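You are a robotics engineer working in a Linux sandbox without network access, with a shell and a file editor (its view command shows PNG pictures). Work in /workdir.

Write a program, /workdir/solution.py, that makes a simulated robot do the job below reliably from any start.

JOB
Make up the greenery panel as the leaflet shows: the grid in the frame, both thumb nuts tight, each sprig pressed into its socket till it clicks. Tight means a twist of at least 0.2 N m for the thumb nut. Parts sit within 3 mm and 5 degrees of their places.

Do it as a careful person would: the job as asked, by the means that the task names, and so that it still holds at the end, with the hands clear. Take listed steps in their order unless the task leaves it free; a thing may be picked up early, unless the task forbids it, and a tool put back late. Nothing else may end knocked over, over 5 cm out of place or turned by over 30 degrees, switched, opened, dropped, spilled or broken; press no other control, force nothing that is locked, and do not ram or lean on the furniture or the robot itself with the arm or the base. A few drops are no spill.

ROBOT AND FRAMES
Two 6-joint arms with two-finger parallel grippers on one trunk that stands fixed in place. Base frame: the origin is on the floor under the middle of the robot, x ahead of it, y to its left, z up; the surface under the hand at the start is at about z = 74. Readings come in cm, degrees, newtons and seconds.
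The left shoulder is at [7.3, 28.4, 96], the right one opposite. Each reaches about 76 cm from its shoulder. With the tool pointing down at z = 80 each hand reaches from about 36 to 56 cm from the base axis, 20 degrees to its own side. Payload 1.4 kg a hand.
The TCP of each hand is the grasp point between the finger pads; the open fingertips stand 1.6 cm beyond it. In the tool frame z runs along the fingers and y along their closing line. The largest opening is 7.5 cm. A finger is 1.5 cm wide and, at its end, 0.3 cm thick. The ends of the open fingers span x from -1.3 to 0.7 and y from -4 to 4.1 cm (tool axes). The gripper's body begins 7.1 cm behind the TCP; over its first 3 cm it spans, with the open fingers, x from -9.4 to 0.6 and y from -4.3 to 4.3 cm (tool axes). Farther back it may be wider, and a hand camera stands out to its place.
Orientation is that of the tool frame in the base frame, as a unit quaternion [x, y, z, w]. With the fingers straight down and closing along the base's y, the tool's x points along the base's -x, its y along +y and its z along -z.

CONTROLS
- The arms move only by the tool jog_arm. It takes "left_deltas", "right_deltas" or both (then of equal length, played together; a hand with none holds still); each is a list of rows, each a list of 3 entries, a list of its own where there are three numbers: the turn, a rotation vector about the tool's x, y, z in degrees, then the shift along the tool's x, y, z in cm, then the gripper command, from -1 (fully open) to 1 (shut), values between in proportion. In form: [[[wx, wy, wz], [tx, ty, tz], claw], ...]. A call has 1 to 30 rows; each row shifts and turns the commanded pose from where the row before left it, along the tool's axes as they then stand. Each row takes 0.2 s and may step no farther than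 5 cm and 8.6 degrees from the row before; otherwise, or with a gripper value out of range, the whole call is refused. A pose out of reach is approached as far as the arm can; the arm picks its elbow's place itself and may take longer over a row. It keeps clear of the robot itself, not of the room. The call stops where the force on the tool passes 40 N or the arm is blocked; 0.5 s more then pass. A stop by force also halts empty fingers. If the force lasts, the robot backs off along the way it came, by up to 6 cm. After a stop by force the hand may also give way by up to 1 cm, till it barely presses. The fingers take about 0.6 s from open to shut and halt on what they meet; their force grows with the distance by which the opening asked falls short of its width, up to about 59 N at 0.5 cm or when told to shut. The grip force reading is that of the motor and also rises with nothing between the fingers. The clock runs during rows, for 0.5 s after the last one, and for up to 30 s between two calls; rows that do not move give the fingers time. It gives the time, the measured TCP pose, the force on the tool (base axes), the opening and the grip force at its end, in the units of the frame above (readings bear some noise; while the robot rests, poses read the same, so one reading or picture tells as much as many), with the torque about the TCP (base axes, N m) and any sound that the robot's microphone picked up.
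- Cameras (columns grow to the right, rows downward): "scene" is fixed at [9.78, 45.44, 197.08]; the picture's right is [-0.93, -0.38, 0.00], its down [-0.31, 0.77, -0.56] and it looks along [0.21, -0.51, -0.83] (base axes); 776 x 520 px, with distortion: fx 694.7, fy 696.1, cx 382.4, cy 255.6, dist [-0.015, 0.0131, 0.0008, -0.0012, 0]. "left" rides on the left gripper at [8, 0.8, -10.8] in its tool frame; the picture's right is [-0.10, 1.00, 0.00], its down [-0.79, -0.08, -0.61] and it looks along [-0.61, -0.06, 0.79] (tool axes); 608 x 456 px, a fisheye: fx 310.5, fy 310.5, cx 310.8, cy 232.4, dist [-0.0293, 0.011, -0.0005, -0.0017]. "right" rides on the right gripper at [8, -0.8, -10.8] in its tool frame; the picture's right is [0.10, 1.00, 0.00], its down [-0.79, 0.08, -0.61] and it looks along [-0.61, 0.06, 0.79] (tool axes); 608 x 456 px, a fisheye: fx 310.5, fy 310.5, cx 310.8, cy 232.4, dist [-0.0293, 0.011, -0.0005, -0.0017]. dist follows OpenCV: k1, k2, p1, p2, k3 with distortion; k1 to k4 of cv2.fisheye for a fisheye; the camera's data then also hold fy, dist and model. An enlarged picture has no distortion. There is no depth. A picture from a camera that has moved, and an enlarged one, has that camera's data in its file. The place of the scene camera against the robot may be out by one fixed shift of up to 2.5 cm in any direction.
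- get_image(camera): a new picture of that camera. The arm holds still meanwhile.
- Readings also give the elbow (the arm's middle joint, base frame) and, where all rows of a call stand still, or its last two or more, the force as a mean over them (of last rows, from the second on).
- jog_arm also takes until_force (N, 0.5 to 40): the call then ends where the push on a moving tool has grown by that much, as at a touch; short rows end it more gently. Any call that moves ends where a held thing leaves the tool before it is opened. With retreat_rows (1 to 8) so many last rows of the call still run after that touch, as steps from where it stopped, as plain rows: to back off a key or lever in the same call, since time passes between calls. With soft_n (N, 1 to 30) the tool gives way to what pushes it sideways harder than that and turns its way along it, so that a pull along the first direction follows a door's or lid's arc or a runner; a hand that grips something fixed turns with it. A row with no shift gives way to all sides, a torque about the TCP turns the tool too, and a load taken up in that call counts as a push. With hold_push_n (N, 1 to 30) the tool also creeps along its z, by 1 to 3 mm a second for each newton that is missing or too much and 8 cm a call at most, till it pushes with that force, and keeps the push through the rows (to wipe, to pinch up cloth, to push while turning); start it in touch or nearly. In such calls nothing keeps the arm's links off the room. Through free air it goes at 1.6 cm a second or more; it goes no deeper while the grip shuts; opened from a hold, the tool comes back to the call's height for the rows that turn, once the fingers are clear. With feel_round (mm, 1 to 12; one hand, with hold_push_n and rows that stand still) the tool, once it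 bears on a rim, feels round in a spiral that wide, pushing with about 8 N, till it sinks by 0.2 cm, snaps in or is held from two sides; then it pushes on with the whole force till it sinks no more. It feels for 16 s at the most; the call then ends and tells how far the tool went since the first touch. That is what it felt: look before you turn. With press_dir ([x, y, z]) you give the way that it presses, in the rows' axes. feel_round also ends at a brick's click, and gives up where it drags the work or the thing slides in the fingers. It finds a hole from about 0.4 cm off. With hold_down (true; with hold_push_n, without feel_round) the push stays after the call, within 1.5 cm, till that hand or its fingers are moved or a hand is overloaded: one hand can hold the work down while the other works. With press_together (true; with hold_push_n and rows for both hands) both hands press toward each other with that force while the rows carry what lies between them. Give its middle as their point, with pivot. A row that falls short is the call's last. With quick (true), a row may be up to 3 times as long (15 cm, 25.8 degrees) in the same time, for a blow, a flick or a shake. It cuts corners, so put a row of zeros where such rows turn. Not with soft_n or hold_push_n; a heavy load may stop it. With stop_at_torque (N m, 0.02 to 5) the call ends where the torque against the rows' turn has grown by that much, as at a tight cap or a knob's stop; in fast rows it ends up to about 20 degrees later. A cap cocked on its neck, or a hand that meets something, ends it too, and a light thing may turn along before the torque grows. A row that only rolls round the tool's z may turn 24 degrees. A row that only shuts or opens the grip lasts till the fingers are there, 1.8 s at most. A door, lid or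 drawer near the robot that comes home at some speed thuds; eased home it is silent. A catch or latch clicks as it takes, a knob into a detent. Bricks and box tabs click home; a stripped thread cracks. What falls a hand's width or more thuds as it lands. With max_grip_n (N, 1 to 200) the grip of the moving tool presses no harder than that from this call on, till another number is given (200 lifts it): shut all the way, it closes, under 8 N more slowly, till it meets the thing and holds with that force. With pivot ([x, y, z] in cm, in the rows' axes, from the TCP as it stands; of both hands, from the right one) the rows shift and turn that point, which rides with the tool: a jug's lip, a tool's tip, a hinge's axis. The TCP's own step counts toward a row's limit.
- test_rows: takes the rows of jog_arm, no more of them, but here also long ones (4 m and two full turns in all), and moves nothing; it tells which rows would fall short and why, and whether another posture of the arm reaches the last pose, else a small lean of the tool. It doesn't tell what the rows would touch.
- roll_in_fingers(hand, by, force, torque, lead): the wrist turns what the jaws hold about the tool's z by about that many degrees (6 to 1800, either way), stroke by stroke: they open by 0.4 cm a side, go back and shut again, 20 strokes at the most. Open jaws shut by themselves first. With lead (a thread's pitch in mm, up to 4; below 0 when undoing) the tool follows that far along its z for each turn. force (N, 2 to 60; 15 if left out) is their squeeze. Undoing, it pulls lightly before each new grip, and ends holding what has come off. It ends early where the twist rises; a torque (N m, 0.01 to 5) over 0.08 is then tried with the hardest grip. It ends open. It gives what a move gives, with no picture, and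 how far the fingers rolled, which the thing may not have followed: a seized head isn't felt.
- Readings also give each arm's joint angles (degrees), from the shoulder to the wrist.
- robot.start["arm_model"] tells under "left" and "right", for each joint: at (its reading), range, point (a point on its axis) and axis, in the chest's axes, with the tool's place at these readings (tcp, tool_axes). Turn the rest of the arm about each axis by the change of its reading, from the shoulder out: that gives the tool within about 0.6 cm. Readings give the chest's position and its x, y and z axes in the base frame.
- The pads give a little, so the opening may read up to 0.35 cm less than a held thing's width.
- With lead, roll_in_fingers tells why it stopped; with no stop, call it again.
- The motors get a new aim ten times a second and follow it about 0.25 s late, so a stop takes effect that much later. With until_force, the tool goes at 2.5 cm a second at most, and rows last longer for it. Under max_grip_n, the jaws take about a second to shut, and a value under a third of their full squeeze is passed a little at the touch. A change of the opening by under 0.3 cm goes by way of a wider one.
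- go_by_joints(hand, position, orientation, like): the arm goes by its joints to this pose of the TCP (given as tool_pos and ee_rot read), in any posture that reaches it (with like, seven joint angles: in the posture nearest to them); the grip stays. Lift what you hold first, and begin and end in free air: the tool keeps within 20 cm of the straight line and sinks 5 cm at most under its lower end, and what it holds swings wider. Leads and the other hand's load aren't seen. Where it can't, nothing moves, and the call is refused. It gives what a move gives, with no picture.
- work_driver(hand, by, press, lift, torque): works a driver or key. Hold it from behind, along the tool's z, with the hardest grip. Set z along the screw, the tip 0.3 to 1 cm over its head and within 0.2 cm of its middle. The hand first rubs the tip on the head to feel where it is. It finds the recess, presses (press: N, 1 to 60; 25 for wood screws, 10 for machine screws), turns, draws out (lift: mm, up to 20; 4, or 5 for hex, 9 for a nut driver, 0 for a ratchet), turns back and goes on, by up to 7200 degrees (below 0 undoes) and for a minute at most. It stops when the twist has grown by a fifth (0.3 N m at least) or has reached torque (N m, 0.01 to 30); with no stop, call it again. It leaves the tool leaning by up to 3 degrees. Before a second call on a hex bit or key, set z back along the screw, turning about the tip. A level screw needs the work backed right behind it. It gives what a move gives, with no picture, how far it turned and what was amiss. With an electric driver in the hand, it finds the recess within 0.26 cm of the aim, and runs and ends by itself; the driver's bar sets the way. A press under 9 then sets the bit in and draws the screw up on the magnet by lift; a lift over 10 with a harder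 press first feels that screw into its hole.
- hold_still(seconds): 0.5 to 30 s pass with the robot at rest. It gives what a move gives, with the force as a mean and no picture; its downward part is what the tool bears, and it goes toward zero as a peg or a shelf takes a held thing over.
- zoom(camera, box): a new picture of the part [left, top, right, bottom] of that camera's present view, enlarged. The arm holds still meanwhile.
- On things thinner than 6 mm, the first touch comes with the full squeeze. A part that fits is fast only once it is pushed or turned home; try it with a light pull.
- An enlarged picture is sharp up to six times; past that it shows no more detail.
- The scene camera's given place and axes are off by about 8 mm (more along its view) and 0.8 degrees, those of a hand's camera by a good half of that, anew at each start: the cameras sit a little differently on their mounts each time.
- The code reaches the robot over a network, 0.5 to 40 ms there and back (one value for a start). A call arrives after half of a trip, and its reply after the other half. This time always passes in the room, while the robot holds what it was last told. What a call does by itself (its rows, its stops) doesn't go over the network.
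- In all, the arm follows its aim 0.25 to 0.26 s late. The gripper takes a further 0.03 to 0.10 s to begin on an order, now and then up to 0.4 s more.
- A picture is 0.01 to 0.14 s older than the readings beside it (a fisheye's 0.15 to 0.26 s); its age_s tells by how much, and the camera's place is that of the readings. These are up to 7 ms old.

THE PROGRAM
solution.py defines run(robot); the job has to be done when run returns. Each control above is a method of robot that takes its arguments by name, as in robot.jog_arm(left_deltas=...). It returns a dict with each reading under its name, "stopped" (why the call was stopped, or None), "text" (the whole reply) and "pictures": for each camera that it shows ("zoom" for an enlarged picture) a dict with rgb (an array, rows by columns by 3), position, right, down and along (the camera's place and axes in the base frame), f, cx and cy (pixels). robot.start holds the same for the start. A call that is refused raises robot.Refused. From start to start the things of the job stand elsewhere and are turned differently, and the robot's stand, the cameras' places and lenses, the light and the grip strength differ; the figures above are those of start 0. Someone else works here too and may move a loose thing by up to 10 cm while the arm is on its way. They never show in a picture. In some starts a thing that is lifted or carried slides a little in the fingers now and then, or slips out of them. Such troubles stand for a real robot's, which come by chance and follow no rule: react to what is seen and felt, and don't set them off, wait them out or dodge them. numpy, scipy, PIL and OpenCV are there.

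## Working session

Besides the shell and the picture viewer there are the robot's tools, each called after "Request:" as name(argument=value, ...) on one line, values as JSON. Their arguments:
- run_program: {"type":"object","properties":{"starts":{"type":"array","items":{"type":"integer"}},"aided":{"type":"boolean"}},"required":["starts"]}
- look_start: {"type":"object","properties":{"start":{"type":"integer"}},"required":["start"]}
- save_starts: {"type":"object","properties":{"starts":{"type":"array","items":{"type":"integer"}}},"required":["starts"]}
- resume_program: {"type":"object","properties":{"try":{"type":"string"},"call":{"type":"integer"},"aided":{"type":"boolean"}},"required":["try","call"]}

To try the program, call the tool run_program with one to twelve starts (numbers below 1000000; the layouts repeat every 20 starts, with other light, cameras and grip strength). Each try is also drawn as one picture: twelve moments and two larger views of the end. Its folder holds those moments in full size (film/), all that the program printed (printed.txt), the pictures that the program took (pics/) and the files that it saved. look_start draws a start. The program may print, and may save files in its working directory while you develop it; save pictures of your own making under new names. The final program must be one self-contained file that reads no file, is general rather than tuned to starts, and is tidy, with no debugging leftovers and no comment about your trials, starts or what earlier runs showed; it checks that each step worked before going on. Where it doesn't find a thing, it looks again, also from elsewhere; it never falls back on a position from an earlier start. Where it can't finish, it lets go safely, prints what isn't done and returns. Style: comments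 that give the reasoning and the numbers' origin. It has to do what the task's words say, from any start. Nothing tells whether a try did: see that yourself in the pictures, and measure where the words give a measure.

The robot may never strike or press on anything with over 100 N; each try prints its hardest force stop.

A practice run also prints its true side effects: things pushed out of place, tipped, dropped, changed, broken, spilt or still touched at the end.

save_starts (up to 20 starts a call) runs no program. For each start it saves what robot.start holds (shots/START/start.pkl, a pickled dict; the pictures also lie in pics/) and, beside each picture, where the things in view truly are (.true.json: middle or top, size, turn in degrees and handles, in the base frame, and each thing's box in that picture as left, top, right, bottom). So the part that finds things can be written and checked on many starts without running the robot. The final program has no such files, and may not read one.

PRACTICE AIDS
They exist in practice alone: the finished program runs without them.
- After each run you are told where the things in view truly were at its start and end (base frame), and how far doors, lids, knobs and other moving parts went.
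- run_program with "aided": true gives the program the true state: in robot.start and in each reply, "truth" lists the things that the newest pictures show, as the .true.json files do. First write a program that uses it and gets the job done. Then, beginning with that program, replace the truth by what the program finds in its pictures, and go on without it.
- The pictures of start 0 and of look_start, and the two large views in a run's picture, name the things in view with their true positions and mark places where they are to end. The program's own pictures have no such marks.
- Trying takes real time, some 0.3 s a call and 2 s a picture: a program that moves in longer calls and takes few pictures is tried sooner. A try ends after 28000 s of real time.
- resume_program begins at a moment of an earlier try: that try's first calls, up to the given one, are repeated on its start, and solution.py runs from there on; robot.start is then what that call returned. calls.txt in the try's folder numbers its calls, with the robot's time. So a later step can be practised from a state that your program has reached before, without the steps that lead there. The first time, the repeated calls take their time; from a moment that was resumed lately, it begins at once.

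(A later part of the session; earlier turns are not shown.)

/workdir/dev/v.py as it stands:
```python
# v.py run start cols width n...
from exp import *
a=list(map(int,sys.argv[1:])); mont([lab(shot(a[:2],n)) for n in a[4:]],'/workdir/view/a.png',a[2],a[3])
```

View /workdir/runs/042_start108/film.png

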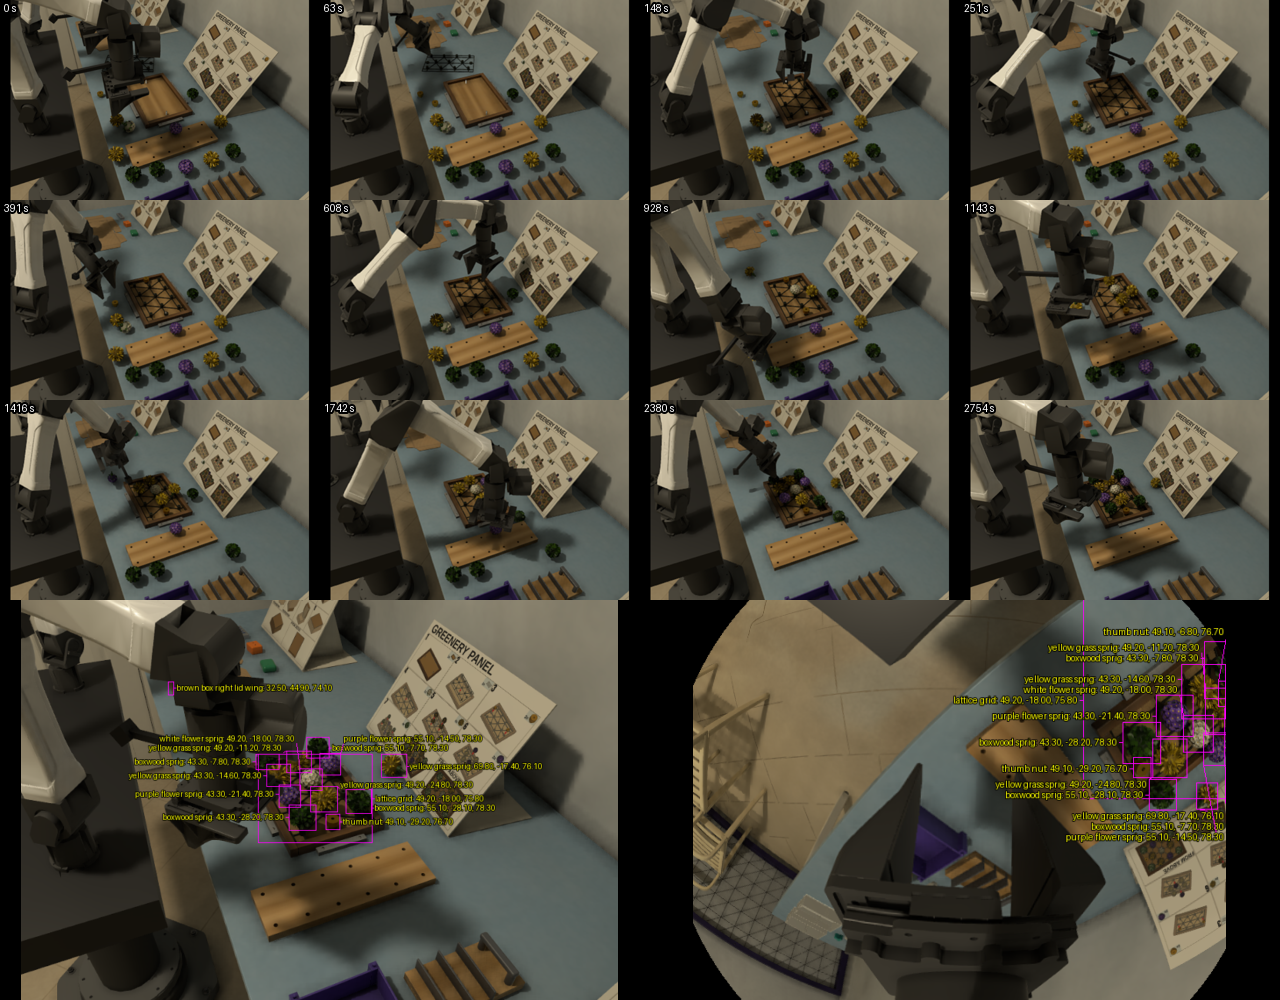

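```bash
cd /workdir && cat src/60_arm.py
```

```text
# ---------------------------------------------------------------------------
# Self-calibration
# ---------------------------------------------------------------------------

class Panel:
    """The frame or the grid as it lies in one place, level at the height z. Its sightings calibrate the arms."""

    def __init__(self, shape, T, z):
        self.shape, self.rest = shape, shift(z * UP)
        self.place = np.array([T[0, 3], T[1, 3], yaw_of(T)])

    def at(self, place):
        return flat_pose(*place, 0) @ self.rest

    @property
    def T(self):
        return self.at(self.place)


class Calibration:
    """Finds the arms' errors and the panels' places that agree with all sightings."""

    def __init__(self, arms):
        self.sightings = {arm: [] for arm in arms}
        self.panels = []

    def add(self, pic, panel, fit):
        if panel not in self.panels:
            self.panels.append(panel)
        # The arm's model itself is good to about 0.12 degrees and 0.05 cm.
        weight = np.linalg.inv(np.linalg.cholesky(fit.covariance + np.diag([0.12] * 3 + [0.05] * 3) ** 2))
        self.sightings[pic.arm].append((pic.q, inv(pic.T) @ fit.T, self.panels.index(panel), weight))

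    def solve(self):
        arms = [arm for arm, seen in self.sightings.items() if seen]
        data = [[np.array(column) for column in zip(*self.sightings[arm])] for arm in arms]
        count = len(arms) * len(ArmErrors.SPREAD)

        def split(y):
            return y[:count].reshape(len(arms), -1) * ArmErrors.SPREAD, y[count:].reshape(-1, 3)

        def misses(y):
            errors, places = split(y)
            panels = inv(np.array([panel.at(place) for place, panel in zip(places, self.panels)]))
            parts = [y[:count]]
            for arm, x, (q, in_camera, index, weight) in zip(arms, errors, data):
                off = panels[index] @ arm.errors.tool(q, x) @ arm.errors.mount(x) @ in_camera
                miss = np.einsum("nij,nj->ni", weight, np.hstack([rotvec(off[:, :3, :3]), off[:, :3, 3]]))
                parts.append((miss / (1 + (norm(miss)[:, None] / 5) ** 2) ** 0.4).ravel())   # a wrong one fades out
            return np.concatenate(parts)

        start = [arm.errors.values / ArmErrors.SPREAD for arm in arms] + [panel.place for panel in self.panels]
        errors, places = split(least_squares(misses, np.concatenate(start), ftol=1e-3, max_nfev=25).x)
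        for arm, x in zip(arms, errors):
            arm.errors.values = x
        for panel, place in zip(self.panels, places):
            panel.place = place


# ---------------------------------------------------------------------------
# Moving an arm
# ---------------------------------------------------------------------------

FULL_GAP = 7.5


class Arm:
    """One arm with its camera. Poses given to it and read from T are true ones, not readings."""

    def __init__(self, robot, hand):
        self.robot, self.hand = robot, hand
        self.errors = ArmErrors(hand)
        self.lens = Picture(robot.start["pictures"][hand], None)
        self.tint = table_colour(self.lens.rgb)
        self.claw = -1.0
        self.clicked = False       # whether a socket's catch has taken since the hand last took a thing
        self.pops = []             # where the hand was when a catch let go
        self.read(robot.start)

    def read(self, reply):
        self.reply = reply
        self.reading = pose(Rotation.from_quat(self.value("ee_rot")).as_matrix(), self.value("tool_pos"))
        self.q = inverse(self.hand, self.reading)     # finer than the rounded joint angles
        self.gap = self.value("finger_gap")
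        return self.listen(reply)

    def listen(self, reply):
        for sound in re.findall("snap|pop", "".join(re.findall("heard.*", reply["text"]))):
            self.clicked, here = sound == "snap", self.T[:3, 3]
            self.pops = [place for place in self.pops if norm(place - here) > 2] + [here] * (sound == "pop")
        return reply

    def value(self, name):
        return self.reply[f"{self.hand}_{name}"]

    @property
    def T(self):
        return self.errors.tool(self.q)

    def jog(self, steps, **options):
        """Play (turn, shift) rows, 30 to a call, until they end or a call is stopped or falls short."""
        rows = [[list(map(float, turn)), list(map(float, move)), self.claw] for turn, move in steps]
        for first in range(0, len(rows), 30):
            self.read(self.robot.jog_arm(**{f"{self.hand}_deltas": rows[first:first + 30]}, **options))
            if "left the tool" in (self.reply["stopped"] or ""):
                raise Trouble(f"what the {self.hand} hand held has slipped out")
            if self.reply["stopped"] or "out of reach" in self.reply["text"]:
                break
        return self.reply

    def follow(self, path, stride=3.0, turn=8.0, **options):
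        """Go through the poses in straight pieces, at most stride cm and turn degrees a row."""
        steps, here = [], self.reading
        for there in self.errors.reading(np.array(path)):
            way, spin = there[:3, 3] - here[:3, 3], rotvec(here[:3, :3].T @ there[:3, :3])
            n = int(max(norm(way) / stride, norm(spin) / turn)) + 1
            steps += [(spin / n, way / n @ here[:3, :3] @ rot(spin * i / n)) for i in range(n)]
            here = there
        return self.jog(steps, **options)

    def move(self, T, stride=1.5, **options):
        return self.follow([T], stride, **options)

    def move_by(self, way, stride=1.5, **options):
        n = int(norm(way) / stride) + 1
        return self.jog([(ZERO, np.divide(way, n) @ self.T[:3, :3])] * n, **options)

    def settle(self, T, within=0.1, degrees=0.7):
        """Go to T; small corrections take out the 1 to 2 mm that friction leaves. False if something is in the way."""
        for _ in range(5):
            off = inv(self.T) @ T
            spin = rotvec(off[:3, :3])
            touching = norm(self.value("wrist_force")) > 14
            if norm((T - self.T)[:3, 3] * [1, 1, 0.5]) < within and norm(spin) < degrees or touching and self.is_at(T):
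                break
            if norm(off[:3, 3]) > 0.4 or norm(spin) > 2:
                self.move(T, 0.7)
            else:
                self.jog([(0.7 * spin, 0.7 * off[:3, 3])])
            if self.reply["stopped"] or not self.is_at(T):
                log('BLOCKED', (self.T - T)[:3, 3], self.value('wrist_force'))
                return False
        return True

    def feel_to(self, T):
        """Go slowly to T where the hand may meet something; whether it got there."""
        for _ in range(2):         # a brush that is over at once stops a call as well
            if not self.move(T, 0.2, until_force=10)["stopped"]:
                break
        log('FELT', (self.T - T)[:3, 3], self.value('wrist_force'), bool(self.reply['stopped']))
        return norm((self.T - T)[:3, 3]) < 0.45

    def lower(self, T, force):
        """Go straight down to the height of T or till it pushes with force; gives the height still left."""
        for _ in range(2):
            left = self.T[2, 3] - T[2, 3]
            if left > 0.05 and not self.move_by(-left * UP, 0.2, until_force=force)["stopped"]:
                break
        return self.T[2, 3] - T[2, 3]

    def feel_round(self, millimetres):
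        """Press lightly downward and seek the way in."""
        self.jog([(ZERO, ZERO)] * 2, hold_push_n=4, feel_round=millimetres, press_dir=(-self.T[2, :3]).tolist())

    def feel_down(self, T):
        """Lower toward T, feeling round if it bears too early; gives the height still left."""
        if self.lower(T, 5) > 0.6:
            self.feel_round(3)
        return self.T[2, 3] - T[2, 3]

    def ease_down(self, T, force):
        """Sink toward T in short steps, till it is there, pushes with force or clicks.

        A step into something adds up to 5 N, and at rest friction shows as up to 3 N. The hand
        gives way to what pushes it sideways harder than that. The wrist bends by some degrees
        under the push, which each step turns back: a sprig that leans does not click. All this
        takes the command centimetres from the hand, so the rows that lead back are given.
        """
        unloaded, way_back = np.clip(self.value("wrist_force")[2], -3, 3), []
        for _ in range(22):
            off, push = (T - self.T)[:3, 3], np.array(self.value("wrist_force"))
            if off[2] > -0.05 or self.clicked or way_back and push[2] - unloaded > force:
                break
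            way = [*(0.6 * off + 0.02 * (push - np.clip(push, -3, 3)))[:2], -0.16]
            step = np.array([0.6 * rotvec((inv(self.T) @ T)[:3, :3]), way @ self.T[:3, :3]])
            self.jog([step])
            way_back.insert(0, -step)
        return way_back

    def pause(self, rows=1):
        """Stand still; a hand camera's picture is up to 0.26 s old."""
        return self.jog([(ZERO, ZERO)] * rows)

    def set_gap(self, gap):
        self.claw = float(np.clip(1 - 2 * gap / FULL_GAP, -1, 1))
        for _ in range(3):
            if abs(self.gap - gap) > 0.15:
                self.pause()

    def shut(self, force):
        self.claw = 1.0
        return self.jog([(ZERO, ZERO)] * 2, max_grip_n=force)

    def look(self):
        reply = self.listen(self.robot.get_image(camera=self.hand))
        return Picture(reply["pictures"][self.hand], self.tint, self)

    def zoom(self, point, radius):
        """An enlarged picture of the room within radius of a point."""
        centre = apply(inv(self.T @ self.errors.mount()), point)
        uv = self.lens.pixels(centre + radius * np.array([[1, 0, 0], [-1, 0, 0], [0, 1, 0], [0, -1, 0]]))
        box = np.clip([uv.min(0), uv.max(0)], [[0, 0], [8, 8]], [self.lens.size - 8, self.lens.size])
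        reply = self.listen(self.robot.zoom(camera=self.hand, box=box.ravel().tolist()))
        return Picture(reply["pictures"]["zoom"], self.tint, self)

    def station(self, azimuth, radius, z, heading=0.0, lean=0.0):
        """A tool pose given round the shoulder; heading counts from the arm's own direction."""
        return pose(hand_axes(azimuth + heading, lean),
                    shoulder(self.hand) * [1, 1, 0] + [radius * cosd(azimuth), radius * sind(azimuth), z])

    def sweep(self, start, end):
        """Poses from start to end, about a row apart, with all joints turning and the height changing evenly."""
        ends, count = inverse(self.hand, self.errors.reading(np.array([start, end]))), 20
        for _ in range(2):
            path = self.errors.tool(np.linspace(*ends, count))
            path[:, 2, 3] = np.linspace(start[2, 3], end[2, 3], count)
            steps = inv(path[:-1]) @ path[1:]
            count = int(count * max(*norm(steps[:, :3, 3]) / 3.8, *norm(rotvec(steps[:, :3, :3])) / 8)) + 2
        outward = unit((path[:, :3, 3] - shoulder(self.hand)) * [1, 1, 0])
        for _ in range(4):
            path[:, :3, 3] += outward * np.maximum(1.5 - self.body_clearance(self.errors.reading(path)), 0)[:, None]
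        return path

    def body_clearance(self, readings):
        """How far the camera is from where the robot stops it: 11 cm from the arm's foot and 2 cm from the plate."""
        camera = (readings @ [9.0, 0, -12.8, 1])[..., :3]
        off_plate = camera - np.clip(camera, [*PLATE_LOW, 0], [*PLATE_HIGH, PLATE_TOP])
        return np.minimum(norm((camera - shoulder(self.hand))[..., :2]) - 11, norm(off_plate) - 2)

    def margin(self, poses):
        """The joints' least distance from their stops, in the poses and a little above them; 0 or less if barred."""
        readings = self.errors.reading(poses)
        margin = np.minimum(*(joint_margin(inverse(self.hand, raised(readings, z))) for z in (0, 3.5)))
        return margin * (self.body_clearance(readings) > 1.5)

    def is_at(self, T):
        off = inv(self.T) @ T
        return norm(off[:3, 3]) < 1.2 and norm(rotvec(off[:3, :3])) < 4

    def reachable(self, poses):
        """The poses, drawn in toward the shoulder and tilted as far as the joints' ranges demand."""
        inward = unit((shoulder(self.hand) - poses[:, :3, 3]) * [1, 1, 0])
        for _ in range(40):
            q = inverse(self.hand, self.errors.reading(poses))
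            too_far = q[:, 2:3] < JOINT_LOW[2]
            if not too_far.any():
                break
            poses = shift(0.4 * too_far * inward) @ poses
        return self.errors.tool(np.clip(q, JOINT_LOW, JOINT_HIGH))

    def shy(self):
        """Back away upward and toward the middle of the arm's reach: nothing stands there."""
        offset = (self.T[:3, 3] - shoulder(self.hand)) * [1, 1, 0]
        self.move_by(np.clip(32 - norm(offset), -4, 4) * unit(offset) + 3 * UP, 1.0)
```

```bash
cd /workdir && cat src/50_fit.py
```

```text
# ---------------------------------------------------------------------------
# Fitting the parts' outlines to pictures
# ---------------------------------------------------------------------------
# A shape has outline(eye): points on its visible edges as seen from eye, with the direction
# of the edge and the outward side at each; and contrast(points, inner, outer): how much the
# colours on the two sides of an edge look like its own at those points. Its swell is how much
# larger or smaller it may look all round, which must not be taken for nearer or farther.

def straight(a, b, outward, spacing, trim=0.0):
    """Outline rows (point, direction, outward) along the line from a to b."""
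    a, b = np.asarray(a, float), np.asarray(b, float)
    length, along = norm(b - a), unit(b - a)
    steps = np.linspace(trim, length - trim, max(2, round((length - 2 * trim) / spacing)))
    return np.array([(a + t * along, along, outward) for t in steps])


def arc(centre, radius, toward, span, count):
    """Outline rows on a level circle, within span degrees of the direction toward."""
    outward = about(2, np.linspace(-span, span, count)) @ unit(np.multiply(toward, [1, 1, 0]))
    return np.stack([centre + radius * outward, np.cross(UP, outward), outward], 1)


def flanks(eye, foot, top, radius, spacing):
    """Outline rows on both sides of a cylinder."""
    side = unit(np.cross(np.subtract(top, foot), eye - foot))
    return np.concatenate([straight(foot + radius * s, top + radius * s, s, spacing) for s in (side, -side)])


def post(eye, foot, top, radius):
    """Outline rows all round an upright cylinder."""
    foot, top = np.asarray(foot, float), np.asarray(top, float)
    return np.concatenate([arc(top, radius, (top - eye) * np.sign(eye[2] - top[2]), 80, 18),
                           arc(foot, radius, (eye - foot) * np.sign(eye[2] - foot[2]), 80, 18),
                           flanks(eye, foot + 0.1 * UP, top - 0.1 * UP, radius, 0.1)])


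def find_edges(pic, shape, T, reach):
    """Search across a shape's outline (at pose T in the camera's axes) for its true edges.

    Returns the outline points that were found, for each the normal of the plane through the
    camera and the edge, and the number of points that were in view.
    """
    rows = shape.outline(inv(T)[:3, 3])
    points = apply(T, rows[:, 0])
    across = unit(np.cross(points, rows[:, 1] @ T[:3, :3].T))
    across *= np.sign(np.sum(across * (rows[:, 2] @ T[:3, :3].T), 1))[:, None]
    # Samples lie half a blur width apart; the two sides' colours are read four samples off.
    step = np.median(norm(np.vstack([points, T[:3, 3]]))) / pic.focal[0] * (0.5 if pic.model else 1.2)
    half = int(max(reach / step, 3)) + 4
    offsets = np.arange(-half, half + 1) * step
    uv = pic.pixels(points[:, None] + across[:, None] * offsets[:, None])
    rgb = sample(pic.smooth, uv)
    colours = log_colour(rgb) - pic.tint
    slope = norm(rgb[:, 5:-3] - rgb[:, 3:-5])
    in_view = pic.sees(uv) | isinstance(shape, Fingers)
    fitting = shape.contrast(rows[:, 0], colours[:, :-8], colours[:, 8:]) * in_view[:, :-8] * in_view[:, 8:]
    peak = (slope[:, 1:-1] >= slope[:, :-2]) & (slope[:, 1:-1] > slope[:, 2:])
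    merit = peak * (fitting * slope)[:, 1:-1] * (1 - 0.5 * (offsets[5:-5] / offsets[-5]) ** 2)
    n, best = np.arange(len(rows)), merit.argmax(1) + 1
    found = (merit.max(1) > 0) & (fitting[n, best] > 0.5)
    before, at, after = slope[n, best - 1], slope[n, best], slope[n, best + 1]
    offset = offsets[best + 4] + 0.5 * step * (before - after) / np.minimum(before - 2 * at + after, -1e-6)
    sight = unit(points + across * offset[:, None])
    normals = unit(across - sight * np.sum(across * sight, 1)[:, None])
    return rows[found, 0], normals[found], int(np.sum(in_view[:, half - 4] & in_view[:, half + 4]))


class Fit:
    """The pose place(x) that lays a shape's outline on its edges in the pictures.

    x is held near 0 within spread. reaches are the search widths, round by round. The pose is
    in the frame in which the cameras are given (the room if they are left out). support is
    the share of the visible outline that lies on edges, count the number of such points.
    """

    def __init__(self, pics, shape, place, spread, reaches, cameras=None):
        views = [inv(T) for T in cameras or [pic.T for pic in pics]]
        spread = np.asarray(spread, float)
        x = np.zeros(len(spread) + 1)      # in units of spread; the last is the swell
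        for reach in reaches:
            found = [find_edges(pic, shape, view @ place(x[:-1] * spread), reach) for pic, view in zip(pics, views)]
            distance = np.mean([norm((view @ place(x[:-1] * spread))[:3, 3]) for view in views])
            scale = reach / 5 / distance

            def misses(y):
                T, swell = place(y[:-1] * spread), y[-1] * shape.swell
                return np.concatenate([np.sum(unit(apply(view @ T, points) + swell * normals) * normals, 1)
                                       for view, (points, normals, _) in zip(views, found)]) / scale

            for _ in range(4):     # Gauss-Newton steps in which stray edges count for little
                miss = misses(x)
                slopes = np.column_stack([(misses(x + d) - miss) / 1e-4 for d in np.eye(len(x)) * 1e-4])
                weighted = slopes.T / (1 + miss ** 2) / 10     # about 10 neighbours share one error
                x = x - np.linalg.solve(weighted @ slopes + np.eye(len(x)), weighted @ miss + x)
        self.x, self.T = x[:-1] * spread, place(x[:-1] * spread)
        self.covariance = np.linalg.inv(weighted @ slopes + np.eye(len(x)))[:-1, :-1] * np.outer(spread, spread)
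        self.count = int(np.sum(np.abs(misses(x)) < 2))
        self.support = self.count / max(1, sum(seen for _, _, seen in found))


def fit_near(pics, shape, guess, turn, level, height, reaches):
    """A fit round a guess that may be tilted and turned by turn (two angles), and shifted by level and height."""
    return Fit(pics, shape, lambda x: pose(guess[:3, :3] @ rot(x[:3]), guess[:3, 3] + x[3:]),
               [turn[0], turn[0], turn[1], level, level, height], reaches)


class Fingers:
    """The outline of the open fingers' last 2.5 cm, in the tool frame."""
    swell = 0.0
    TIP = np.array([0.7, 0.0, 1.6])     # midway between the corners nearest the camera
    # Each edge: its ends, with y counted from the pad, and its outward side.
    EDGES = [((0.7, 0.33, 1.3), (0.7, 0.78, -1.1), (0, 1, 0)), ((0.7, 0.1, 1.62), (0.7, 0.2, 1.62), (0.8, 0, 0.6)),
             ((0.6, 0, 1.51), (-0.3, 0, 1.45), (0, -1, 0)), ((-0.42, 0, 1.33), (-2.0, 0, -0.62), (0, -1, 0))]

    def __init__(self, gap):
        rows = np.concatenate([straight(a, b, out, 0.2) for a, b, out in self.EDGES])
        rows[:, 0, 1] += gap / 2
        self.rows = np.concatenate([rows, rows * [1, -1, 1]])

    def outline(self, eye):
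        return self.rows

    @staticmethod
    def contrast(points, inner, outer):
        return (likeness(inner, "hand") * above(norm(outer - inner), 0.18, 0.1)
                * above(outer[..., 2], inner[..., 2], 0.2))


def find_mount(hand, pics):
    """The camera's true pose in the tool frame, from where the fingers show in its pictures."""
    fingers, mount = Fingers(pics[0].gap), nominal_mount(hand)
    grey = np.mean([pic.mask("hand") for pic in pics], 0)     # the background changes, the fingers stay
    sideways = np.arange(-1.4, 1.41, 0.07)                    # three times the mount's usual error
    shifts = lattice(sideways, sideways, np.arange(-1.8, 1.81, 0.3)) @ mount[:3, :3].T
    contrast = sum(-d * sample(grey, pics[0].pixels(apply(inv(mount), shifts + point + d * outward)))
                   for point, _, outward in fingers.rows for d in (-0.12, 0.12))
    tip = fingers.TIP + shifts[contrast.argmax()]
    fit = Fit(pics, fingers, lambda x: pose(about(2, x[3]), tip + x[:3]) @ shift(-fingers.TIP),
              [0.3] * 4, (0.2, 0.12, 0.08), [mount] * len(pics))
    if fit.support < 0.4:
        raise Trouble(f"the {hand} camera does not show its fingers")
    return inv(fit.T) @ mount


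class Frame:
    """The wooden frame: its outline and that of its back board within the rim."""
    swell = 0.0
    cue_height = 1.5
    least_count, least_support = 120, 0.55

    @staticmethod
    def outline(eye):
        rows = []
        for axis, sign in itertools.product((0, 1), (1, -1)):
            out, along = np.eye(3)[axis] * sign, np.eye(3)[1 - axis]
            # A wall that faces the eye is seen down to its foot; otherwise its top edge shows.
            for half, z in ((FRAME_OUTER, 0.0 if eye @ out > FRAME_OUTER[axis] else FRAME_RIM),
                            (FRAME_INNER, FRAME_RIM if eye @ out > FRAME_INNER[axis] else FRAME_FLOOR)):
                middle, end = out * half[axis] + UP * z, along * half[1 - axis]
                edge = straight(middle - end, middle + end, out, 0.5, 0.6)
                if z == 0.0:       # a grey stop on the table hides the middle of each side's foot
                    edge = edge[np.abs(edge[:, 0] @ along) > 0.68 * half[1 - axis]]
                rows.append(edge)
        return np.concatenate(rows)

    @staticmethod
    def contrast(points, inner, outer):
        outside = np.any(np.abs(points[:, :2]) > np.add(FRAME_INNER, 0.5), 1)[:, None]
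        brown_in, brown_out = (above(side[..., 0], 0.26, 0.1) for side in (inner, outer))
        lighter = inner[..., 2] - outer[..., 2]
        return brown_in * np.where(outside, 1 - brown_out, brown_out * above(lighter, 0.1, 0.1))

    @staticmethod
    def cue(pic, uv):
        return sample(pic.mask("wood") - pic.mask("table"), uv)

    @staticmethod
    def pattern(xy):
        beyond = (np.abs(xy) - FRAME_OUTER).max(-1)
        return (beyond < 0) * np.where(beyond > -3, 1.0, 0.3) - (beyond > 0) * (beyond < 3)


class Studs:
    """The flanks of the frame's two studs, bright steel against the wood; the held grid hides their ends."""
    swell = 0.03

    @staticmethod
    def outline(eye):
        feet = np.array([(x, 0, FRAME_FLOOR + 0.1) for x in (STUD_X, -STUD_X)])
        return np.concatenate([flanks(eye, foot, foot + 1.4 * UP, STUD_RADIUS, 0.05) for foot in feet])

    @staticmethod
    def contrast(points, inner, outer):
        return above(outer[..., 0] - inner[..., 0], 0.06, 0.04) * above(inner[..., 2] - outer[..., 2], -0.6, 0.2)


def grid_bars():
    """The grid's long bars as outline rows on their middle lines, clear of the sockets."""
    (x, y), z, rows = GRID_BORDER, BAR / 2, []
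    for side in (1, -1):
        inner = [((0, 0), (side * PITCH, 0)), ((side * PITCH, 0), (side * STUD_X, 0))]
        for k in (-PITCH, 0, PITCH):
            corners = [(k, 0), (k - PITCH / 2, side * ROW), (k + PITCH / 2, side * ROW)]
            inner += itertools.combinations(corners, 2)
        border = [((-x, side * y), (x, side * y)), ((side * x, -y), (side * x, y))]
        for bars, trim in ((inner, 1.3), (border, 0.6)):
            rows += [straight((*a, z), (*b, z), unit([a[1] - b[1], b[0] - a[0], 0]), 0.7, trim) for a, b in bars]
    return np.concatenate(rows)


class Grid:
    """The lattice grid: both edges of its dark bars, and the far rims of its sockets and eyes."""
    swell = 0.02
    cue_height = BAR / 2
    least_count, least_support = 120, 0.45     # in the frame, the rim hides some of the outer bars
    BARS = grid_bars()

    @classmethod
    def outline(cls, eye):
        middle, along, side = cls.BARS.transpose(1, 0, 2)
        facing = np.sign(np.sum((eye - middle) * side, 1))[:, None]
        corner = (side - facing * UP) * BAR / 2
        rows = [np.stack([middle + s * corner, along, s * side], 1) for s in (1, -1)]
        tops = [((*xy, SOCKET_TOP), SOCKET_RADIUS) for xy in SOCKETS]
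        tops += [((x, 0, EYE_TOP), EYE_RADIUS) for x in (STUD_X, -STUD_X)]
        return np.concatenate(rows + [arc(top, radius, top - eye, 90, 7) for top, radius in tops])

    @staticmethod
    def contrast(points, inner, outer):
        return above(outer[..., 2] - inner[..., 2], 0.25, 0.2)

    @staticmethod
    def cue(pic, uv):
        light = log_colour(sample(pic.smooth, uv))[..., 2]
        return np.minimum(cv2.morphologyEx(light, cv2.MORPH_BLACKHAT, np.ones((7, 7))), 0.6)

    @classmethod
    def pattern(cls, xy):
        distance = KDTree(cls.BARS[:, 0, :2]).query(xy)[0]
        ridge, near = np.exp(-(distance / 0.7) ** 2), distance < 2.5
        return (ridge - ridge[near].mean()) * near


class PlantedGrid(Grid):
    """The grid as far as it shows between the sprigs' heads, which are given in its own frame."""

    def __init__(self, heads):
        self.heads, self.least_count = heads, Grid.least_count - 6 * len(heads)

    def outline(self, eye):
        rows = super().outline(eye)
        for head in self.heads:
            rows = rows[norm(np.cross(head - eye, unit(rows[:, 0] - eye))) > YELLOW.radius + 0.3]
        return rows


class Socket:
    """One socket, about the middle of its top: dark against the wood, and its hole darker still."""
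    swell = 0.02

    @staticmethod
    def outline(eye):
        return np.concatenate([post(eye, -SOCKET_TOP * UP, ZERO, SOCKET_RADIUS), arc(ZERO, 0.29, eye, 170, 30)])

    @staticmethod
    def contrast(points, inner, outer):
        return above(outer[..., 2] - inner[..., 2], 0.25, 0.2) * above(0.3, norm(inner[..., :2] - [0.14, -0.25]), 0.1)


class Nut:
    """A thumb nut's head, and as much of its neck as stands out from behind that."""
    swell = 0.01

    @staticmethod
    def outline(eye):
        neck = post(eye, -NUT.height * UP, -0.6 * UP, NECK_RADIUS)
        sight = neck[:, None, 0] + np.linspace(-3, 3, 40)[:, None] * unit(eye)
        on_head = ((norm(sight[..., :2]) < 1.3) & (np.abs(sight[..., 2]) < 0.7)).any(1)
        return np.concatenate([post(eye, -0.595 * UP, 0.595 * UP, 1.267), neck[~on_head]])

    @staticmethod
    def contrast(points, inner, outer):
        return above(outer[..., 1] - inner[..., 1], 0.25, 0.2) * above(inner[..., 0], 0.05, 0.1)


class Head:
    """A sprig's head, apart from where the stem stands out from it."""
    swell = 0.2

    def __init__(self, kind):
        self.kind = kind

    def outline(self, eye):
        ball = arc(ZERO, self.kind.radius, (1, 0, 0), 178.5, 120) @ swing(UP, eye / FLATNESS).T
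        return ball[ball[:, 2, 2] > -0.85] * FLATNESS

    def contrast(self, points, inner, outer):
        return likeness(inner, self.kind.colour) * (1 - likeness(outer, self.kind.colour))


class Stem(Head):
    """A sprig's green stem and collar, as far as they show. Both have a chamfer of about 0.08 cm."""
    swell = 0.02
    TIP, SHOULDER = -SPRIG_HEIGHT * UP, (STEM_LENGTH - SPRIG_HEIGHT) * UP

    def outline(self, eye):
        outward = (eye - self.TIP) * np.sign(eye[2] - self.TIP[2])
        stem = np.concatenate([arc(self.TIP, STEM_RADIUS - 0.07, outward, 70, 9),
                               flanks(eye, self.TIP + 0.1 * UP, self.SHOULDER - 0.1 * UP, STEM_RADIUS, 0.1)])
        rim = arc(self.SHOULDER, COLLAR_RADIUS - 0.1, outward, 75, 21)
        collar = flanks(eye, self.SHOULDER + 0.15 * UP, self.SHOULDER + (COLLAR_LENGTH - 0.1) * UP, COLLAR_RADIUS, 0.1)
        sight = stem[:, None, 0] - self.SHOULDER + np.linspace(-2, 2, 41)[:, None] * unit(eye - self.TIP)
        on_collar = (norm(sight[..., :2]) < COLLAR_RADIUS) & (sight[..., 2] > 0.03)
        rows = np.concatenate([stem[~on_collar.any(1)], rim[:5], rim[-5:], collar])
        return rows[self.shows(rows[:, 0], eye)]

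    def shows(self, points, eye):
        """Whether points are neither behind the head nor, if that is green too, in front of it."""
        points, sight = points / FLATNESS, unit((eye - points) / FLATNESS)
        in_front = (np.sum(points * sight, -1) > 0) & (self.kind != BOXWOOD)
        return in_front | (norm(np.cross(points, sight)) > self.kind.radius + 0.2)

    def contrast(self, points, inner, outer):
        return likeness(inner, "stem") * (1 - likeness(outer, "stem"))


def match_from_above(pic, shape, z, near=None, within=6.0):
    """Rough pose of the frame or grid: its pattern is tried on the picture laid flat."""
    cell, half = 0.5, 42           # 21 cm from the middle holds either pattern at any turn
    if near is None:               # everything that the arms can reach
        low, high, yaws = np.array([10.0, -70.0]), np.array([75.0, 70.0]), np.arange(0, 180, 4)
    else:
        low, high, yaws = near[:2, 3] - within, near[:2, 3] + within, yaw_of(near) + np.arange(-9, 10, 3)
    xs, ys = (np.arange(a - half * cell, b + half * cell, cell / 2) - cell / 4 for a, b in zip(low, high))
    xs, ys = xs[:len(xs) // 2 * 2], ys[:len(ys) // 2 * 2]
    uv = pic.project(lattice(xs, ys, [z + shape.cue_height])).reshape(len(xs), len(ys), 2)
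    cue = cv2.resize(shape.cue(pic, uv) * pic.sees(uv), None, fx=0.5, fy=0.5, interpolation=cv2.INTER_AREA)
    span = np.arange(-half, half + 1)
    cells = lattice(span, span).reshape(len(span), len(span), 2)
    pattern = shape.pattern(cells * cell).astype(np.float32)
    best = (-np.inf, None)
    for yaw in yaws:
        turned = sample(pattern, (cells @ about(2, yaw)[:2, :2])[..., ::-1] + half)
        scores = cv2.matchTemplate(cue, turned, cv2.TM_CCORR)
        if scores.max() > best[0]:
            place = low + np.array(np.unravel_index(scores.argmax(), scores.shape)) * cell
            best = (scores.max(), flat_pose(*place, yaw, z))
    return best[1]


def fit_panel(pic, shape, guess, reaches=(1.5, 1.0, 0.6, 0.35, 0.2)):
    """The frame's or grid's pose in one picture, or None if too little of it is made out."""
    fit = Fit([pic], shape, lambda x: nudge(guess, x), [3, 3, 3, 2, 2, 2], reaches)
    return fit if fit.count > shape.least_count and fit.support > shape.least_support else None
```

```bash
cd /workdir && cat src/40_pic.py; cat dev/exp.py; cat dev/hooks.py
```

```text
# ---------------------------------------------------------------------------
# Pictures and colours
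# ---------------------------------------------------------------------------

def log_colour(rgb):
    """log(R/G), log(B/G) and log brightness; shade changes only the last of them."""
    logs = np.log(rgb + 4.0)       # the 4 calms the grain of nearly black pixels
    return np.stack([logs[..., 0] - logs[..., 1], logs[..., 2] - logs[..., 1], logs[..., 1]], -1)


def table_colour(rgb):
    """The table is the bluest large thing in view; its colour takes out a camera's cast."""
    colours = log_colour(cv2.GaussianBlur(rgb.astype(np.float32), (0, 0), 1.0)).reshape(-1, 3)
    colours = colours[(colours[:, 2] > 3.6) & (np.abs(colours[:, 1]) < 0.3)]
    blueness = colours[:, 1] - colours[:, 0]
    return np.median(colours[blueness > np.percentile(blueness, 97) - 0.12], 0)


def above(value, limit, width):
    """A soft 'value > limit', from 0 to 1."""
    return np.clip(0.5 + (value - limit) / width, 0.0, 1.0)


def likeness(colours, name):
    """How much colours, taken relative to the table's, look like the named material (0 to 1).

    Typical (red, blue) values: hand and grid (0.16, -0.15), white flower and paper
    (0.16, -0.26), wood (0.38, -0.54), yellow grass and brass (0.35, -1.3), boxwood
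    (-0.25, -0.9), purple (0.45, 0.5). The limits lie halfway between neighbours.
    """
    red, blue, light = np.moveaxis(colours, -1, 0)
    if name == "table":
        return above(blue - red, -0.17, 0.1) * above(0.2, np.hypot(red, blue), 0.06)
    if name == "hand":
        return above(0.14, np.hypot(red - 0.16, blue + 0.15), 0.1) * above(-0.1, light, 0.3)
    if name == "wood":
        return above(red, 0.26, 0.1) * above(-0.27, blue, 0.1) * above(blue, -0.85, 0.15)
    if name == "yellow":
        return above(-0.82, blue, 0.2) * above(red, 0.15, 0.1) * above(0.65, red, 0.1)
    if name == "boxwood":
        return above(-0.25, blue, 0.15) * above(0.29, np.abs(red + 0.26), 0.1)
    if name == "stem":             # light thrown back by wood moves it from (-0.2, -0.4) to (0.1, -1.0)
        return above(-0.19, red + 0.45 * blue, 0.1) * above(0.2, red, 0.1)
    if name == "purple":
        return above(red + blue, 0.33, 0.2) * above(blue, -0.05, 0.1)
    if name == "white":
        return above(0.11, np.abs(red - 0.16), 0.06) * above(0.17, np.abs(blue + 0.31), 0.06)
    raise ValueError(name)


def sample(image, uv):
    """The image's values at pixel positions (... x 2), interpolated."""
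    flat = np.clip(uv, -1e4, 1e4, dtype=np.float32).reshape(-1, 2)
    count = len(flat)
    flat = np.pad(flat, ((0, 1000 - count % 1000), (0, 0))).reshape(-1, 1000, 2)
    values = cv2.remap(image, flat, None, cv2.INTER_LINEAR, borderMode=cv2.BORDER_REPLICATE)
    return values.reshape((-1,) + image.shape[2:])[:count].reshape(uv.shape[:-1] + image.shape[2:])


def finger_corners(side, gap):
    """Corners of one finger's plate in the tool frame: straight toward the camera, slanted behind."""
    outline = [(0.7, 1.6, 0.3), (-0.45, 1.6, 0.3), (-4.3, -3.0, 1.0), (-7.0, -6.5, 1.6), (0.7, -6.5, 2.3)]
    return np.array([(x, side * (gap / 2 + y), z) for x, z, thick in outline for y in (0, thick)])


HAND_BODY = lattice([-11.5, 0.9], [-5.0, 5.0], [-6.3, -10.5])


class Picture:
    """A picture with its lens; T is the camera's pose as well as it is known."""

    def __init__(self, data, tint, arm=None):
        self.rgb, self.tint, self.arm = data["rgb"], tint, arm
        self.size = np.array(self.rgb.shape[1::-1])
        self.focal = np.array([data["f"], data.get("fy", data["f"])])
        self.centre = np.array([data["cx"], data["cy"]]) - 0.5    # given from the pixels' corners
        self.model, self.dist = data.get("model"), data.get("dist")
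        axes = np.column_stack([data["right"], data["down"], data["along"]])
        self.stand = pose(Rotation.from_matrix(axes).as_matrix(), data["position"])
        if arm:
            self.q, self.gap = arm.q, arm.gap

    @property
    def T(self):
        return self.arm.errors.tool(self.q) @ self.arm.errors.mount() if self.arm else self.stand

    def pixels(self, P):
        """Pixel positions of points given in the camera's axes."""
        k = self.dist
        if self.model == "fisheye":
            r = np.hypot(P[..., 0], P[..., 1]) + 1e-9
            theta = np.arctan2(r, P[..., 2])
            xy = P[..., :2] * (theta * self.fisheye_gain(theta) / r)[..., None]
        else:
            xy = P[..., :2] / np.maximum(P[..., 2:], 1e-2)
            if self.model:
                x, y = xy[..., 0], xy[..., 1]
                r2 = np.minimum(x * x + y * y, 1.0)
                gain = 1 + r2 * (k[0] + r2 * (k[1] + r2 * k[4]))
                xy = np.stack([x * gain + 2 * k[2] * x * y + k[3] * (r2 + 2 * x * x),
                               y * gain + k[2] * (r2 + 2 * y * y) + 2 * k[3] * x * y], -1)
        return xy * self.focal + self.centre

    def fisheye_gain(self, theta):
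        k, t2 = self.dist, np.minimum(theta, 1.4) ** 2
        return 1 + t2 * (k[0] + t2 * (k[1] + t2 * (k[2] + t2 * k[3])))

    def rays(self, uv):
        """Unit lines of sight, in the camera's axes, through pixel positions."""
        xy = (np.asarray(uv, float) - self.centre) / self.focal
        if self.model == "fisheye":
            r = theta = norm(xy)[..., None] + 1e-9
            for _ in range(5):
                theta = r / self.fisheye_gain(theta)
            return np.concatenate([xy / r * np.sin(theta), np.cos(theta)], -1)
        ray = np.concatenate([xy, np.ones_like(xy[..., :1])], -1)
        for _ in range(3 if self.model else 0):
            ray[..., :2] += xy - (self.pixels(ray) - self.centre) / self.focal
        return unit(ray)

    def project(self, points):
        return self.pixels(apply(inv(self.T), points))

    def on_plane(self, uv, z):
        T = self.T
        ray = self.rays(uv) @ T[:3, :3].T
        return T[:3, 3] + ray * ((z - T[2, 3]) / ray[..., 2:])

    @cached_property
    def smooth(self):
        return cv2.GaussianBlur(self.rgb.astype(np.float32), (0, 0), 0.8 if self.model else 1.3)

    def mask(self, name):
        return likeness(log_colour(self.smooth) - self.tint, name).astype(np.float32)

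    @cached_property
    def clear(self):
        """1 where the picture shows the room, 0 at its border and on the camera's own hand."""
        clear = np.zeros(self.size[::-1], np.uint8)
        clear[2:-2, 2:-2] = 1
        if self.model == "fisheye":      # its corners are black
            clear &= cv2.circle(np.zeros_like(clear), tuple(self.centre.astype(int).tolist()), 332, 1, -1)
        if self.arm:
            to_camera = inv(self.arm.errors.mount())
            for corners in (finger_corners(1, self.gap), finger_corners(-1, self.gap), HAND_BODY):
                for triangle in itertools.combinations(apply(to_camera, corners), 3):
                    rim = np.linspace(triangle, np.roll(triangle, -1, 0), 4, False, axis=1).reshape(-1, 3)
                    cv2.fillPoly(clear, [np.clip(self.pixels(rim), -3e4, 3e4).astype(np.int32)], 0)
        return clear.astype(np.float32)

    def sees(self, uv):
        return sample(self.clear, uv) > 0.99


from util import *
def survey(robot):
    arms={h:Arm(robot,h) for h in SIDE}; pics={h:[] for h in SIDE}
    for h,a in arms.items():
        s=SIDE[h]
        st=[(50,22,96,-20,0),(45,36,104,25,25),(20,36,104,-30,20),(0,22,96,25,0),(-15,37,104,20,28),(-40,34,104,-10,15),(-35,22,96,-15,0)]
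        for az,r,z,hd,ln in st:
            a.follow(a.sweep(a.T,a.station(s*az,r,z,s*hd,ln)),4.5,8.5); a.jog([(ZERO,ZERO)]); pics[h].append(a.look())
    return arms,pics
def strip(o):
    if isinstance(o,Picture):
        for k in ('smooth','colours','clear'): o.__dict__.pop(k,None)
        o.masks={}
class P(pickle.Pickler):
    def persistent_id(s,o):
        strip(o)
        return 'robot' if o is s.robot and o is not None else None
def save(o,f,robot=None):
    with open(f,'wb') as fh: p=P(fh); p.robot=robot; p.dump(o)
def restore(f,robot=None):
    u=pickle.Unpickler(open(f,'rb')); u.persistent_load=lambda i:robot; return u.load()
def say(arm,tag=''):
    r=arm.reply; h=arm.hand
    extra=[l for l in r['text'].split('\n') if not l.startswith(('left_','right_','chest','time_s'))]
    print(tag,'t',r['time_s'],'p',arm.T[:3,3],'F',r.get(h+'_mean force',r[h+'_wrist_force']),'M',r[h+'_moment'],'gap',arm.gap,r[h+'_grasp_force'],'|',' '.join(extra)[:420])
def d6(T): return np.r_[rotvec(T[:3,:3]),T[:3,3]]
def job1(robot):
    J=restore('/workdir/runs/007_start1/job.pkl',robot); J2,D=restore('/workdir/runs/009_start1/d.pkl')
    for a in J.arms: a.errors.values=np.r_[a.errors.values,0,0,0]
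    arm=J.arms[1]; J.grid=Panel(Grid,J.frame.T,74.9)
    for e in D['panel']: e[0].arm=arm; J.sight(e[0],J.grid)
    J.calibration.solve()
    K={k.name:k for k in (NUT,*PLANTING)}
    for t in J.things: t.kind=K[t.kind.name]
    return J,arm
import glob as _g
def rd(run): return _g.glob(f'/workdir/runs/{run[0]:03d}_start{run[1]}')[0]
def shot(run,n):
    q,a,H,held,things,grid,frame=undump(f'{rd(run)}/p/{n}.pkl'); q.rgb=cv2.imdecode(q.rgb,1)[:,:,::-1].copy()
    q.args,q.H,q.held,q.things,q.grid,q.frame,q.n=a,H,held,things,grid,frame,n; return q
def lab(p,im=None):
    im=show(p) if im is None else im; cv2.putText(im,str(p.n),(6,26),0,.9,(0,255,255),2); return im
def over(im,p,shape,T,col=(0,0,255),r=1.5): return dots(im,p.project(apply(T,shape.outline(apply(inv(T),p.T[:3,3]))[:,0])),col,r)
import re
def logs(run): return open(rd(run)+'/log.txt').read()
KINDS={k.name:k for k in (NUT,*PLANTING)}
def vec(s): return np.array(s.split(),float)
def locs(run):
    """(kind, centre, axis, zoom numbers) for each 'located' line"""
    out=[];z=[]
    for l in logs(run).splitlines():
        m=re.match(r'  #(\d+) zoom',l)
        if m: z.append(int(m[1])); continue
        m=re.match(r'located (\w+ \w+) \[(.*?)\] \[(.*?)\]',l)
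        if m: out.append((KINDS[m[1]],vec(m[2]),unit(vec(m[3])),z))
        if not l.startswith(('  #','stem','PATH')): z=[]
    return out
def first_cp(run):
    job=undump(sorted(_g.glob(rd(run)+'/cp*.pkl'),key=lambda f:-int(f.split('cp')[-1][:-4]))[0])[0]
    for t in job.things: t.kind=KINDS[t.kind.name]
    return job
def all_runs(lo,hi=999): return [(int(d.split('/')[-1][:3]),int(d.split('start')[1])) for d in sorted(_g.glob('/workdir/runs/*_start*')) if lo<=int(d.split('/')[-1][:3])<=hi and _g.glob(d+'/p/3.pkl')]
def survey_pics(run,job):
    pics=[shot(run,int(m)) for m in re.findall(r'#(\d+) look',logs(run))[:14]]
    for p in pics: p.arm=[a for a in job.arms if a.hand==p.arm.hand][0]
    return pics


# ---- development hooks (never part of the final file)
import pickle as _pickle
np.set_printoptions(precision=2, suppress=True, linewidth=190)
def log(*a):
    with open('log.txt', 'a') as f: print(*[round(float(x), 2) if isinstance(x, (float, np.floating)) else x for x in a], file=f)
class _P(_pickle.Pickler):
    def persistent_id(s, o):
        if isinstance(o, Picture):
            for k in ('smooth', 'colours', 'clear'): o.__dict__.pop(k, None)
            o.masks = {}
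        if isinstance(o, type) and globals().get(o.__name__) is o and o.__module__ == __name__: return 'class ' + o.__name__
        if isinstance(o, Room) and not s.room: return 'room'
        return 'robot' if o is s.robot and o is not None else None
def dump(o, f, robot=None, room=False):
    with open(f, 'wb') as fh: p = _P(fh); p.robot = robot; p.room = room; p.dump(o)
def undump(f, robot=None):
    import os
    u = _pickle.Unpickler(open(f, 'rb'))
    u.persistent_load = lambda i: robot if i == 'robot' else undump(os.path.dirname(f) + '/room.pkl') if i == 'room' else globals()[i[6:]]
    return u.load()
_count = [0]; _last = [0]; STEP_CALLS = 260
class Abort(BaseException): pass
class Counting:
    def __init__(s, r): s._r = r; s.start = r.start; s.Refused = r.Refused
    def __getattr__(s, n):
        f = getattr(s._r, n)
        def g(**k):
            _count[0] += 1
            if _count[0] - _last[0] > STEP_CALLS: log('ABORT'); raise Abort
            r = f(**k)
            if n == 'jog_arm':
                h = 'left' if 'left_deltas' in k else 'right'; rows = k[h + '_deltas']
                with open('trace.txt', 'a') as t: print(_count[0], r['time_s'], h[0], len(rows), np.sum([x[0] for x in rows], 0), np.sum([x[1] for x in rows], 0), '->', r[h + '_tool_pos'], r[h + '_wrist_force'], r[h + '_moment'], r[h + '_finger_gap'], bool(r['stopped']), 'snap' in r['text'], file=t)
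            if r.get('stopped') and 'as was asked' not in r['stopped'] and 'amount asked' not in r['stopped'] and 'bears again' not in r['stopped']: log('  STOP', _count[0], r['stopped'][:150])
            for l in r['text'].splitlines():
                if l.startswith('heard') and 'snap' not in l or 'out of reach' in l: log('  NOTE', _count[0], l[:220])
            return r
        return g
def checkpoint(job, left):
    import os
    if not os.path.exists('room.pkl'): dump(job.room, 'room.pkl', room=True)
    _last[0] = _count[0]
    dump((job, left, _count[0]), f'cp{left}.pkl', job.robot); log('checkpoint', left, 'call', _count[0])
def _wrap(name):
    f = getattr(Arm, name)
    def g(arm, *a):
        import os, copy
        p = f(arm, *a); os.makedirs('p', exist_ok=True)
        q = copy.copy(p); q.rgb = cv2.imencode('.jpg', p.rgb[:, :, ::-1], [1, 97, cv2.IMWRITE_JPEG_SAMPLING_FACTOR, cv2.IMWRITE_JPEG_SAMPLING_FACTOR_444])[1]; q.arm = copy.copy(arm); q.arm.lens = q.arm.reply = None
        J = _job[0]
        dump((q, a, J.in_hand, J.held, J.things, J.grid, J.frame), f'p/{_count[0]}.pkl', arm.robot); log(f'  #{_count[0]}', name)
        return p
    setattr(Arm, name, g)
_job = [None]
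_wrap('look'); _wrap('zoom')
RESUME = None
def run(robot):
    robot = Counting(robot)
    if RESUME:
        job, left, _count[0] = undump(RESUME, robot)
        for arm in job.arms: arm.read(robot.start)
        every = Job.steps
        Job.steps = lambda s: list(every(s))[-left:][:LIMIT]
    else:
        job = Job(robot); every = Job.steps
        Job.steps = lambda s: [x for x in every(s) if not any(k in x[0] for k in SKIP)]
    _job[0] = job
    _last[0] = _count[0]
    try: job.do()
    except Abort: print('aborted')
    except Exception:
        import traceback; log(traceback.format_exc()); raise
LIMIT = None; SKIP = ()
def log_path(job, arm, path):
    c = job.clearance(arm, path, arm.gap).min()
    if c < 0.8: log('PATHCLEAR', _count[0], c)
def log_heads(pics):
    for kind in (NUT, *PLANTING): log('heads', kind.name, np.array([s for s, _ in find_heads(pics, kind)[:kind.count + 2]]))
def only(table):
    import os
    s = int(os.getcwd().split('start')[-1]) % 20
    def plant_at(job, kind, xy):
        if not hasattr(job, 'picked'): job.picked = {}
        t = job.picked.setdefault(xy, min((t for t in job.things if t.kind == kind and not t.fitted), key=lambda t: norm(t.centre[:2] - xy)))
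        old = Job.plan
        Job.plan = lambda j, thing, *a: old(j, thing, *a) if thing is t or thing.kind != kind else Plan(np.inf, None, thing, None)
        try: job.plant(kind)
        finally: Job.plan = old
    def steps(job):
        yield "finding the parts", job.survey
        yield "the grid in the frame", job.seat_grid
        for kind, *xy in table[s]: yield kind.name, partial(plant_at, job, kind, tuple(xy))
    Job.steps = steps
FALLEN = {0: [(YELLOW, 28, -68), (PURPLE, 41, -46)], 3: [(PURPLE, 38, -47)], 7: [(YELLOW, 71, -33)], 8: [(WHITE, 33, -31)], 10: [(YELLOW, 51, -26)],
          11: [(BOXWOOD, 39, -46)], 14: [(PURPLE, 52, -27), (YELLOW, 74, -34)], 16: [(WHITE, 36, -19)], 19: [(YELLOW, 40, -2), (WHITE, 74, 13), (BOXWOOD, 73, -2)], 9: [(YELLOW, 25, -28)]}
def drops(table):
    """table: start -> {step name: fraction of the first carry at which the thing is let fall}"""
    import os
    todo = dict(table[int(os.getcwd().split('start')[-1])]); now = [None]
    attempt, travel, every = Job.attempt, Cell.travel, Job.steps
    names = list(todo)
    def my_attempt(job, name, *a): now[0] = name; return attempt(job, name, *a)
    def my_travel(job, arm, goal, load=None):
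        if load is None or todo.get(now[0]) is None: return travel(job, arm, goal, load)
        f = todo.pop(now[0]); path = job.route(arm, goal, load)
        arm.follow(path[:max(1, round(f * len(path)))], 4.0)
        log('DROP', arm.T[:3, 3]); arm.set_gap(min(arm.gap + 2.5, 7.5)); arm.pause(3); arm.shut(40)
        raise Trouble('dropped on purpose')
    Job.attempt, Cell.travel = my_attempt, my_travel
    Job.steps = lambda job: [x for i, x in enumerate(every(job)) if i < 2 or x[0] in names]
G_, N1, N2, W1 = 'the grid in the frame', 'thumb nut 1', 'thumb nut 2', 'white sprig 1'
Y1, Y2, Y3, Y4 = (f'yellow sprig {i}' for i in (1, 2, 3, 4))
import os as _os
START = int(_os.getcwd().split('start')[-1]) if 'start' in _os.getcwd() else -1
def tilts(angles):
    """each sprig is stood on its socket with the next of these tilts"""
    upright, plant, now = Handler.upright, Job.plant, {}
    def my_plant(job, kind, n): now['a'] = now.setdefault((kind, n), angles[len(now) % len(angles)]); log('TILT', now['a']); return plant(job, kind, n)
    def my_upright(job, R, foot):
        T = upright(job, R, foot); foot = np.asarray(foot, float)
        return T if job.held.kind == NUT else pose(rot(T[:3, 1] * now['a']), foot) @ shift(-foot) @ T
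    Handler.upright, Job.plant = my_upright, my_plant
P1, P2 = 'purple sprig 1', 'purple sprig 2'
B1, B2, B3, B4 = (f'boxwood sprig {i}' for i in (1, 2, 3, 4))
def panel_drops(names):
    """the sprigs of these steps are let fall over a random point of the planted panel"""
    todo, now, rng = set(names), [None], np.random.default_rng(START)
    attempt, travel = Job.attempt, Cell.travel
    def my_attempt(job, name, *a): now[0] = name; return attempt(job, name, *a)
    def my_travel(job, arm, goal, load=None):
        if load is None or now[0] not in todo or norm(goal[:2, 3] - job.grid.T[:2, 3]) > 13: return travel(job, arm, goal, load)
        todo.remove(now[0]); p = apply(job.grid.T, [*rng.uniform([-9, -5], [9, 5]), 11.5])
        arm.follow(job.route(arm, arm.reachable(pose(goal[:3, :3], p)[None])[0], load), 4.0)
        log('DROP', apply(inv(job.grid.T), arm.T[:3, 3])); arm.set_gap(min(arm.gap + 2.5, 7.5)); arm.pause(3); arm.shut(40)
        raise Trouble('dropped on purpose')
    Job.attempt, Cell.travel = my_attempt, my_travel
def pulls(table):
    """after these steps' click the sprig is levered / pulled till it pops"""
    todo, now = dict(table), [None]
    attempt, press = Job.attempt, Job.press
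    def my_attempt(job, name, *a): now[0] = name; return attempt(job, name, *a)
    def my_press(job, arm, socket):
        ok = press(job, arm, socket)
        if ok and now[0] in todo:
            how = todo.pop(now[0]); T = arm.T
            for i in range(1, 9):
                arm.move(pose(rot(T[:3, 0] * [1, 1, 0] * 3 * i), socket + 0.05 * i * UP) @ shift(-socket) @ T)
                if arm.pops: break
            log('PULLED', i, arm.value('wrist_force'), arm.value('moment'), len(arm.pops))
            arm.move(raised(T, 0.4))
            if how and arm.pops: arm.move(raised(T, 1.8)); arm.move_by([how, how, 0])
        return ok
    Job.attempt, Job.press = my_attempt, my_press
```

```bash
cd /workdir/dev && python3 v.py 42 110 4 400 606 610 614 618 896 900 904 908 622 626 630 925
```

```text
(no output)
```

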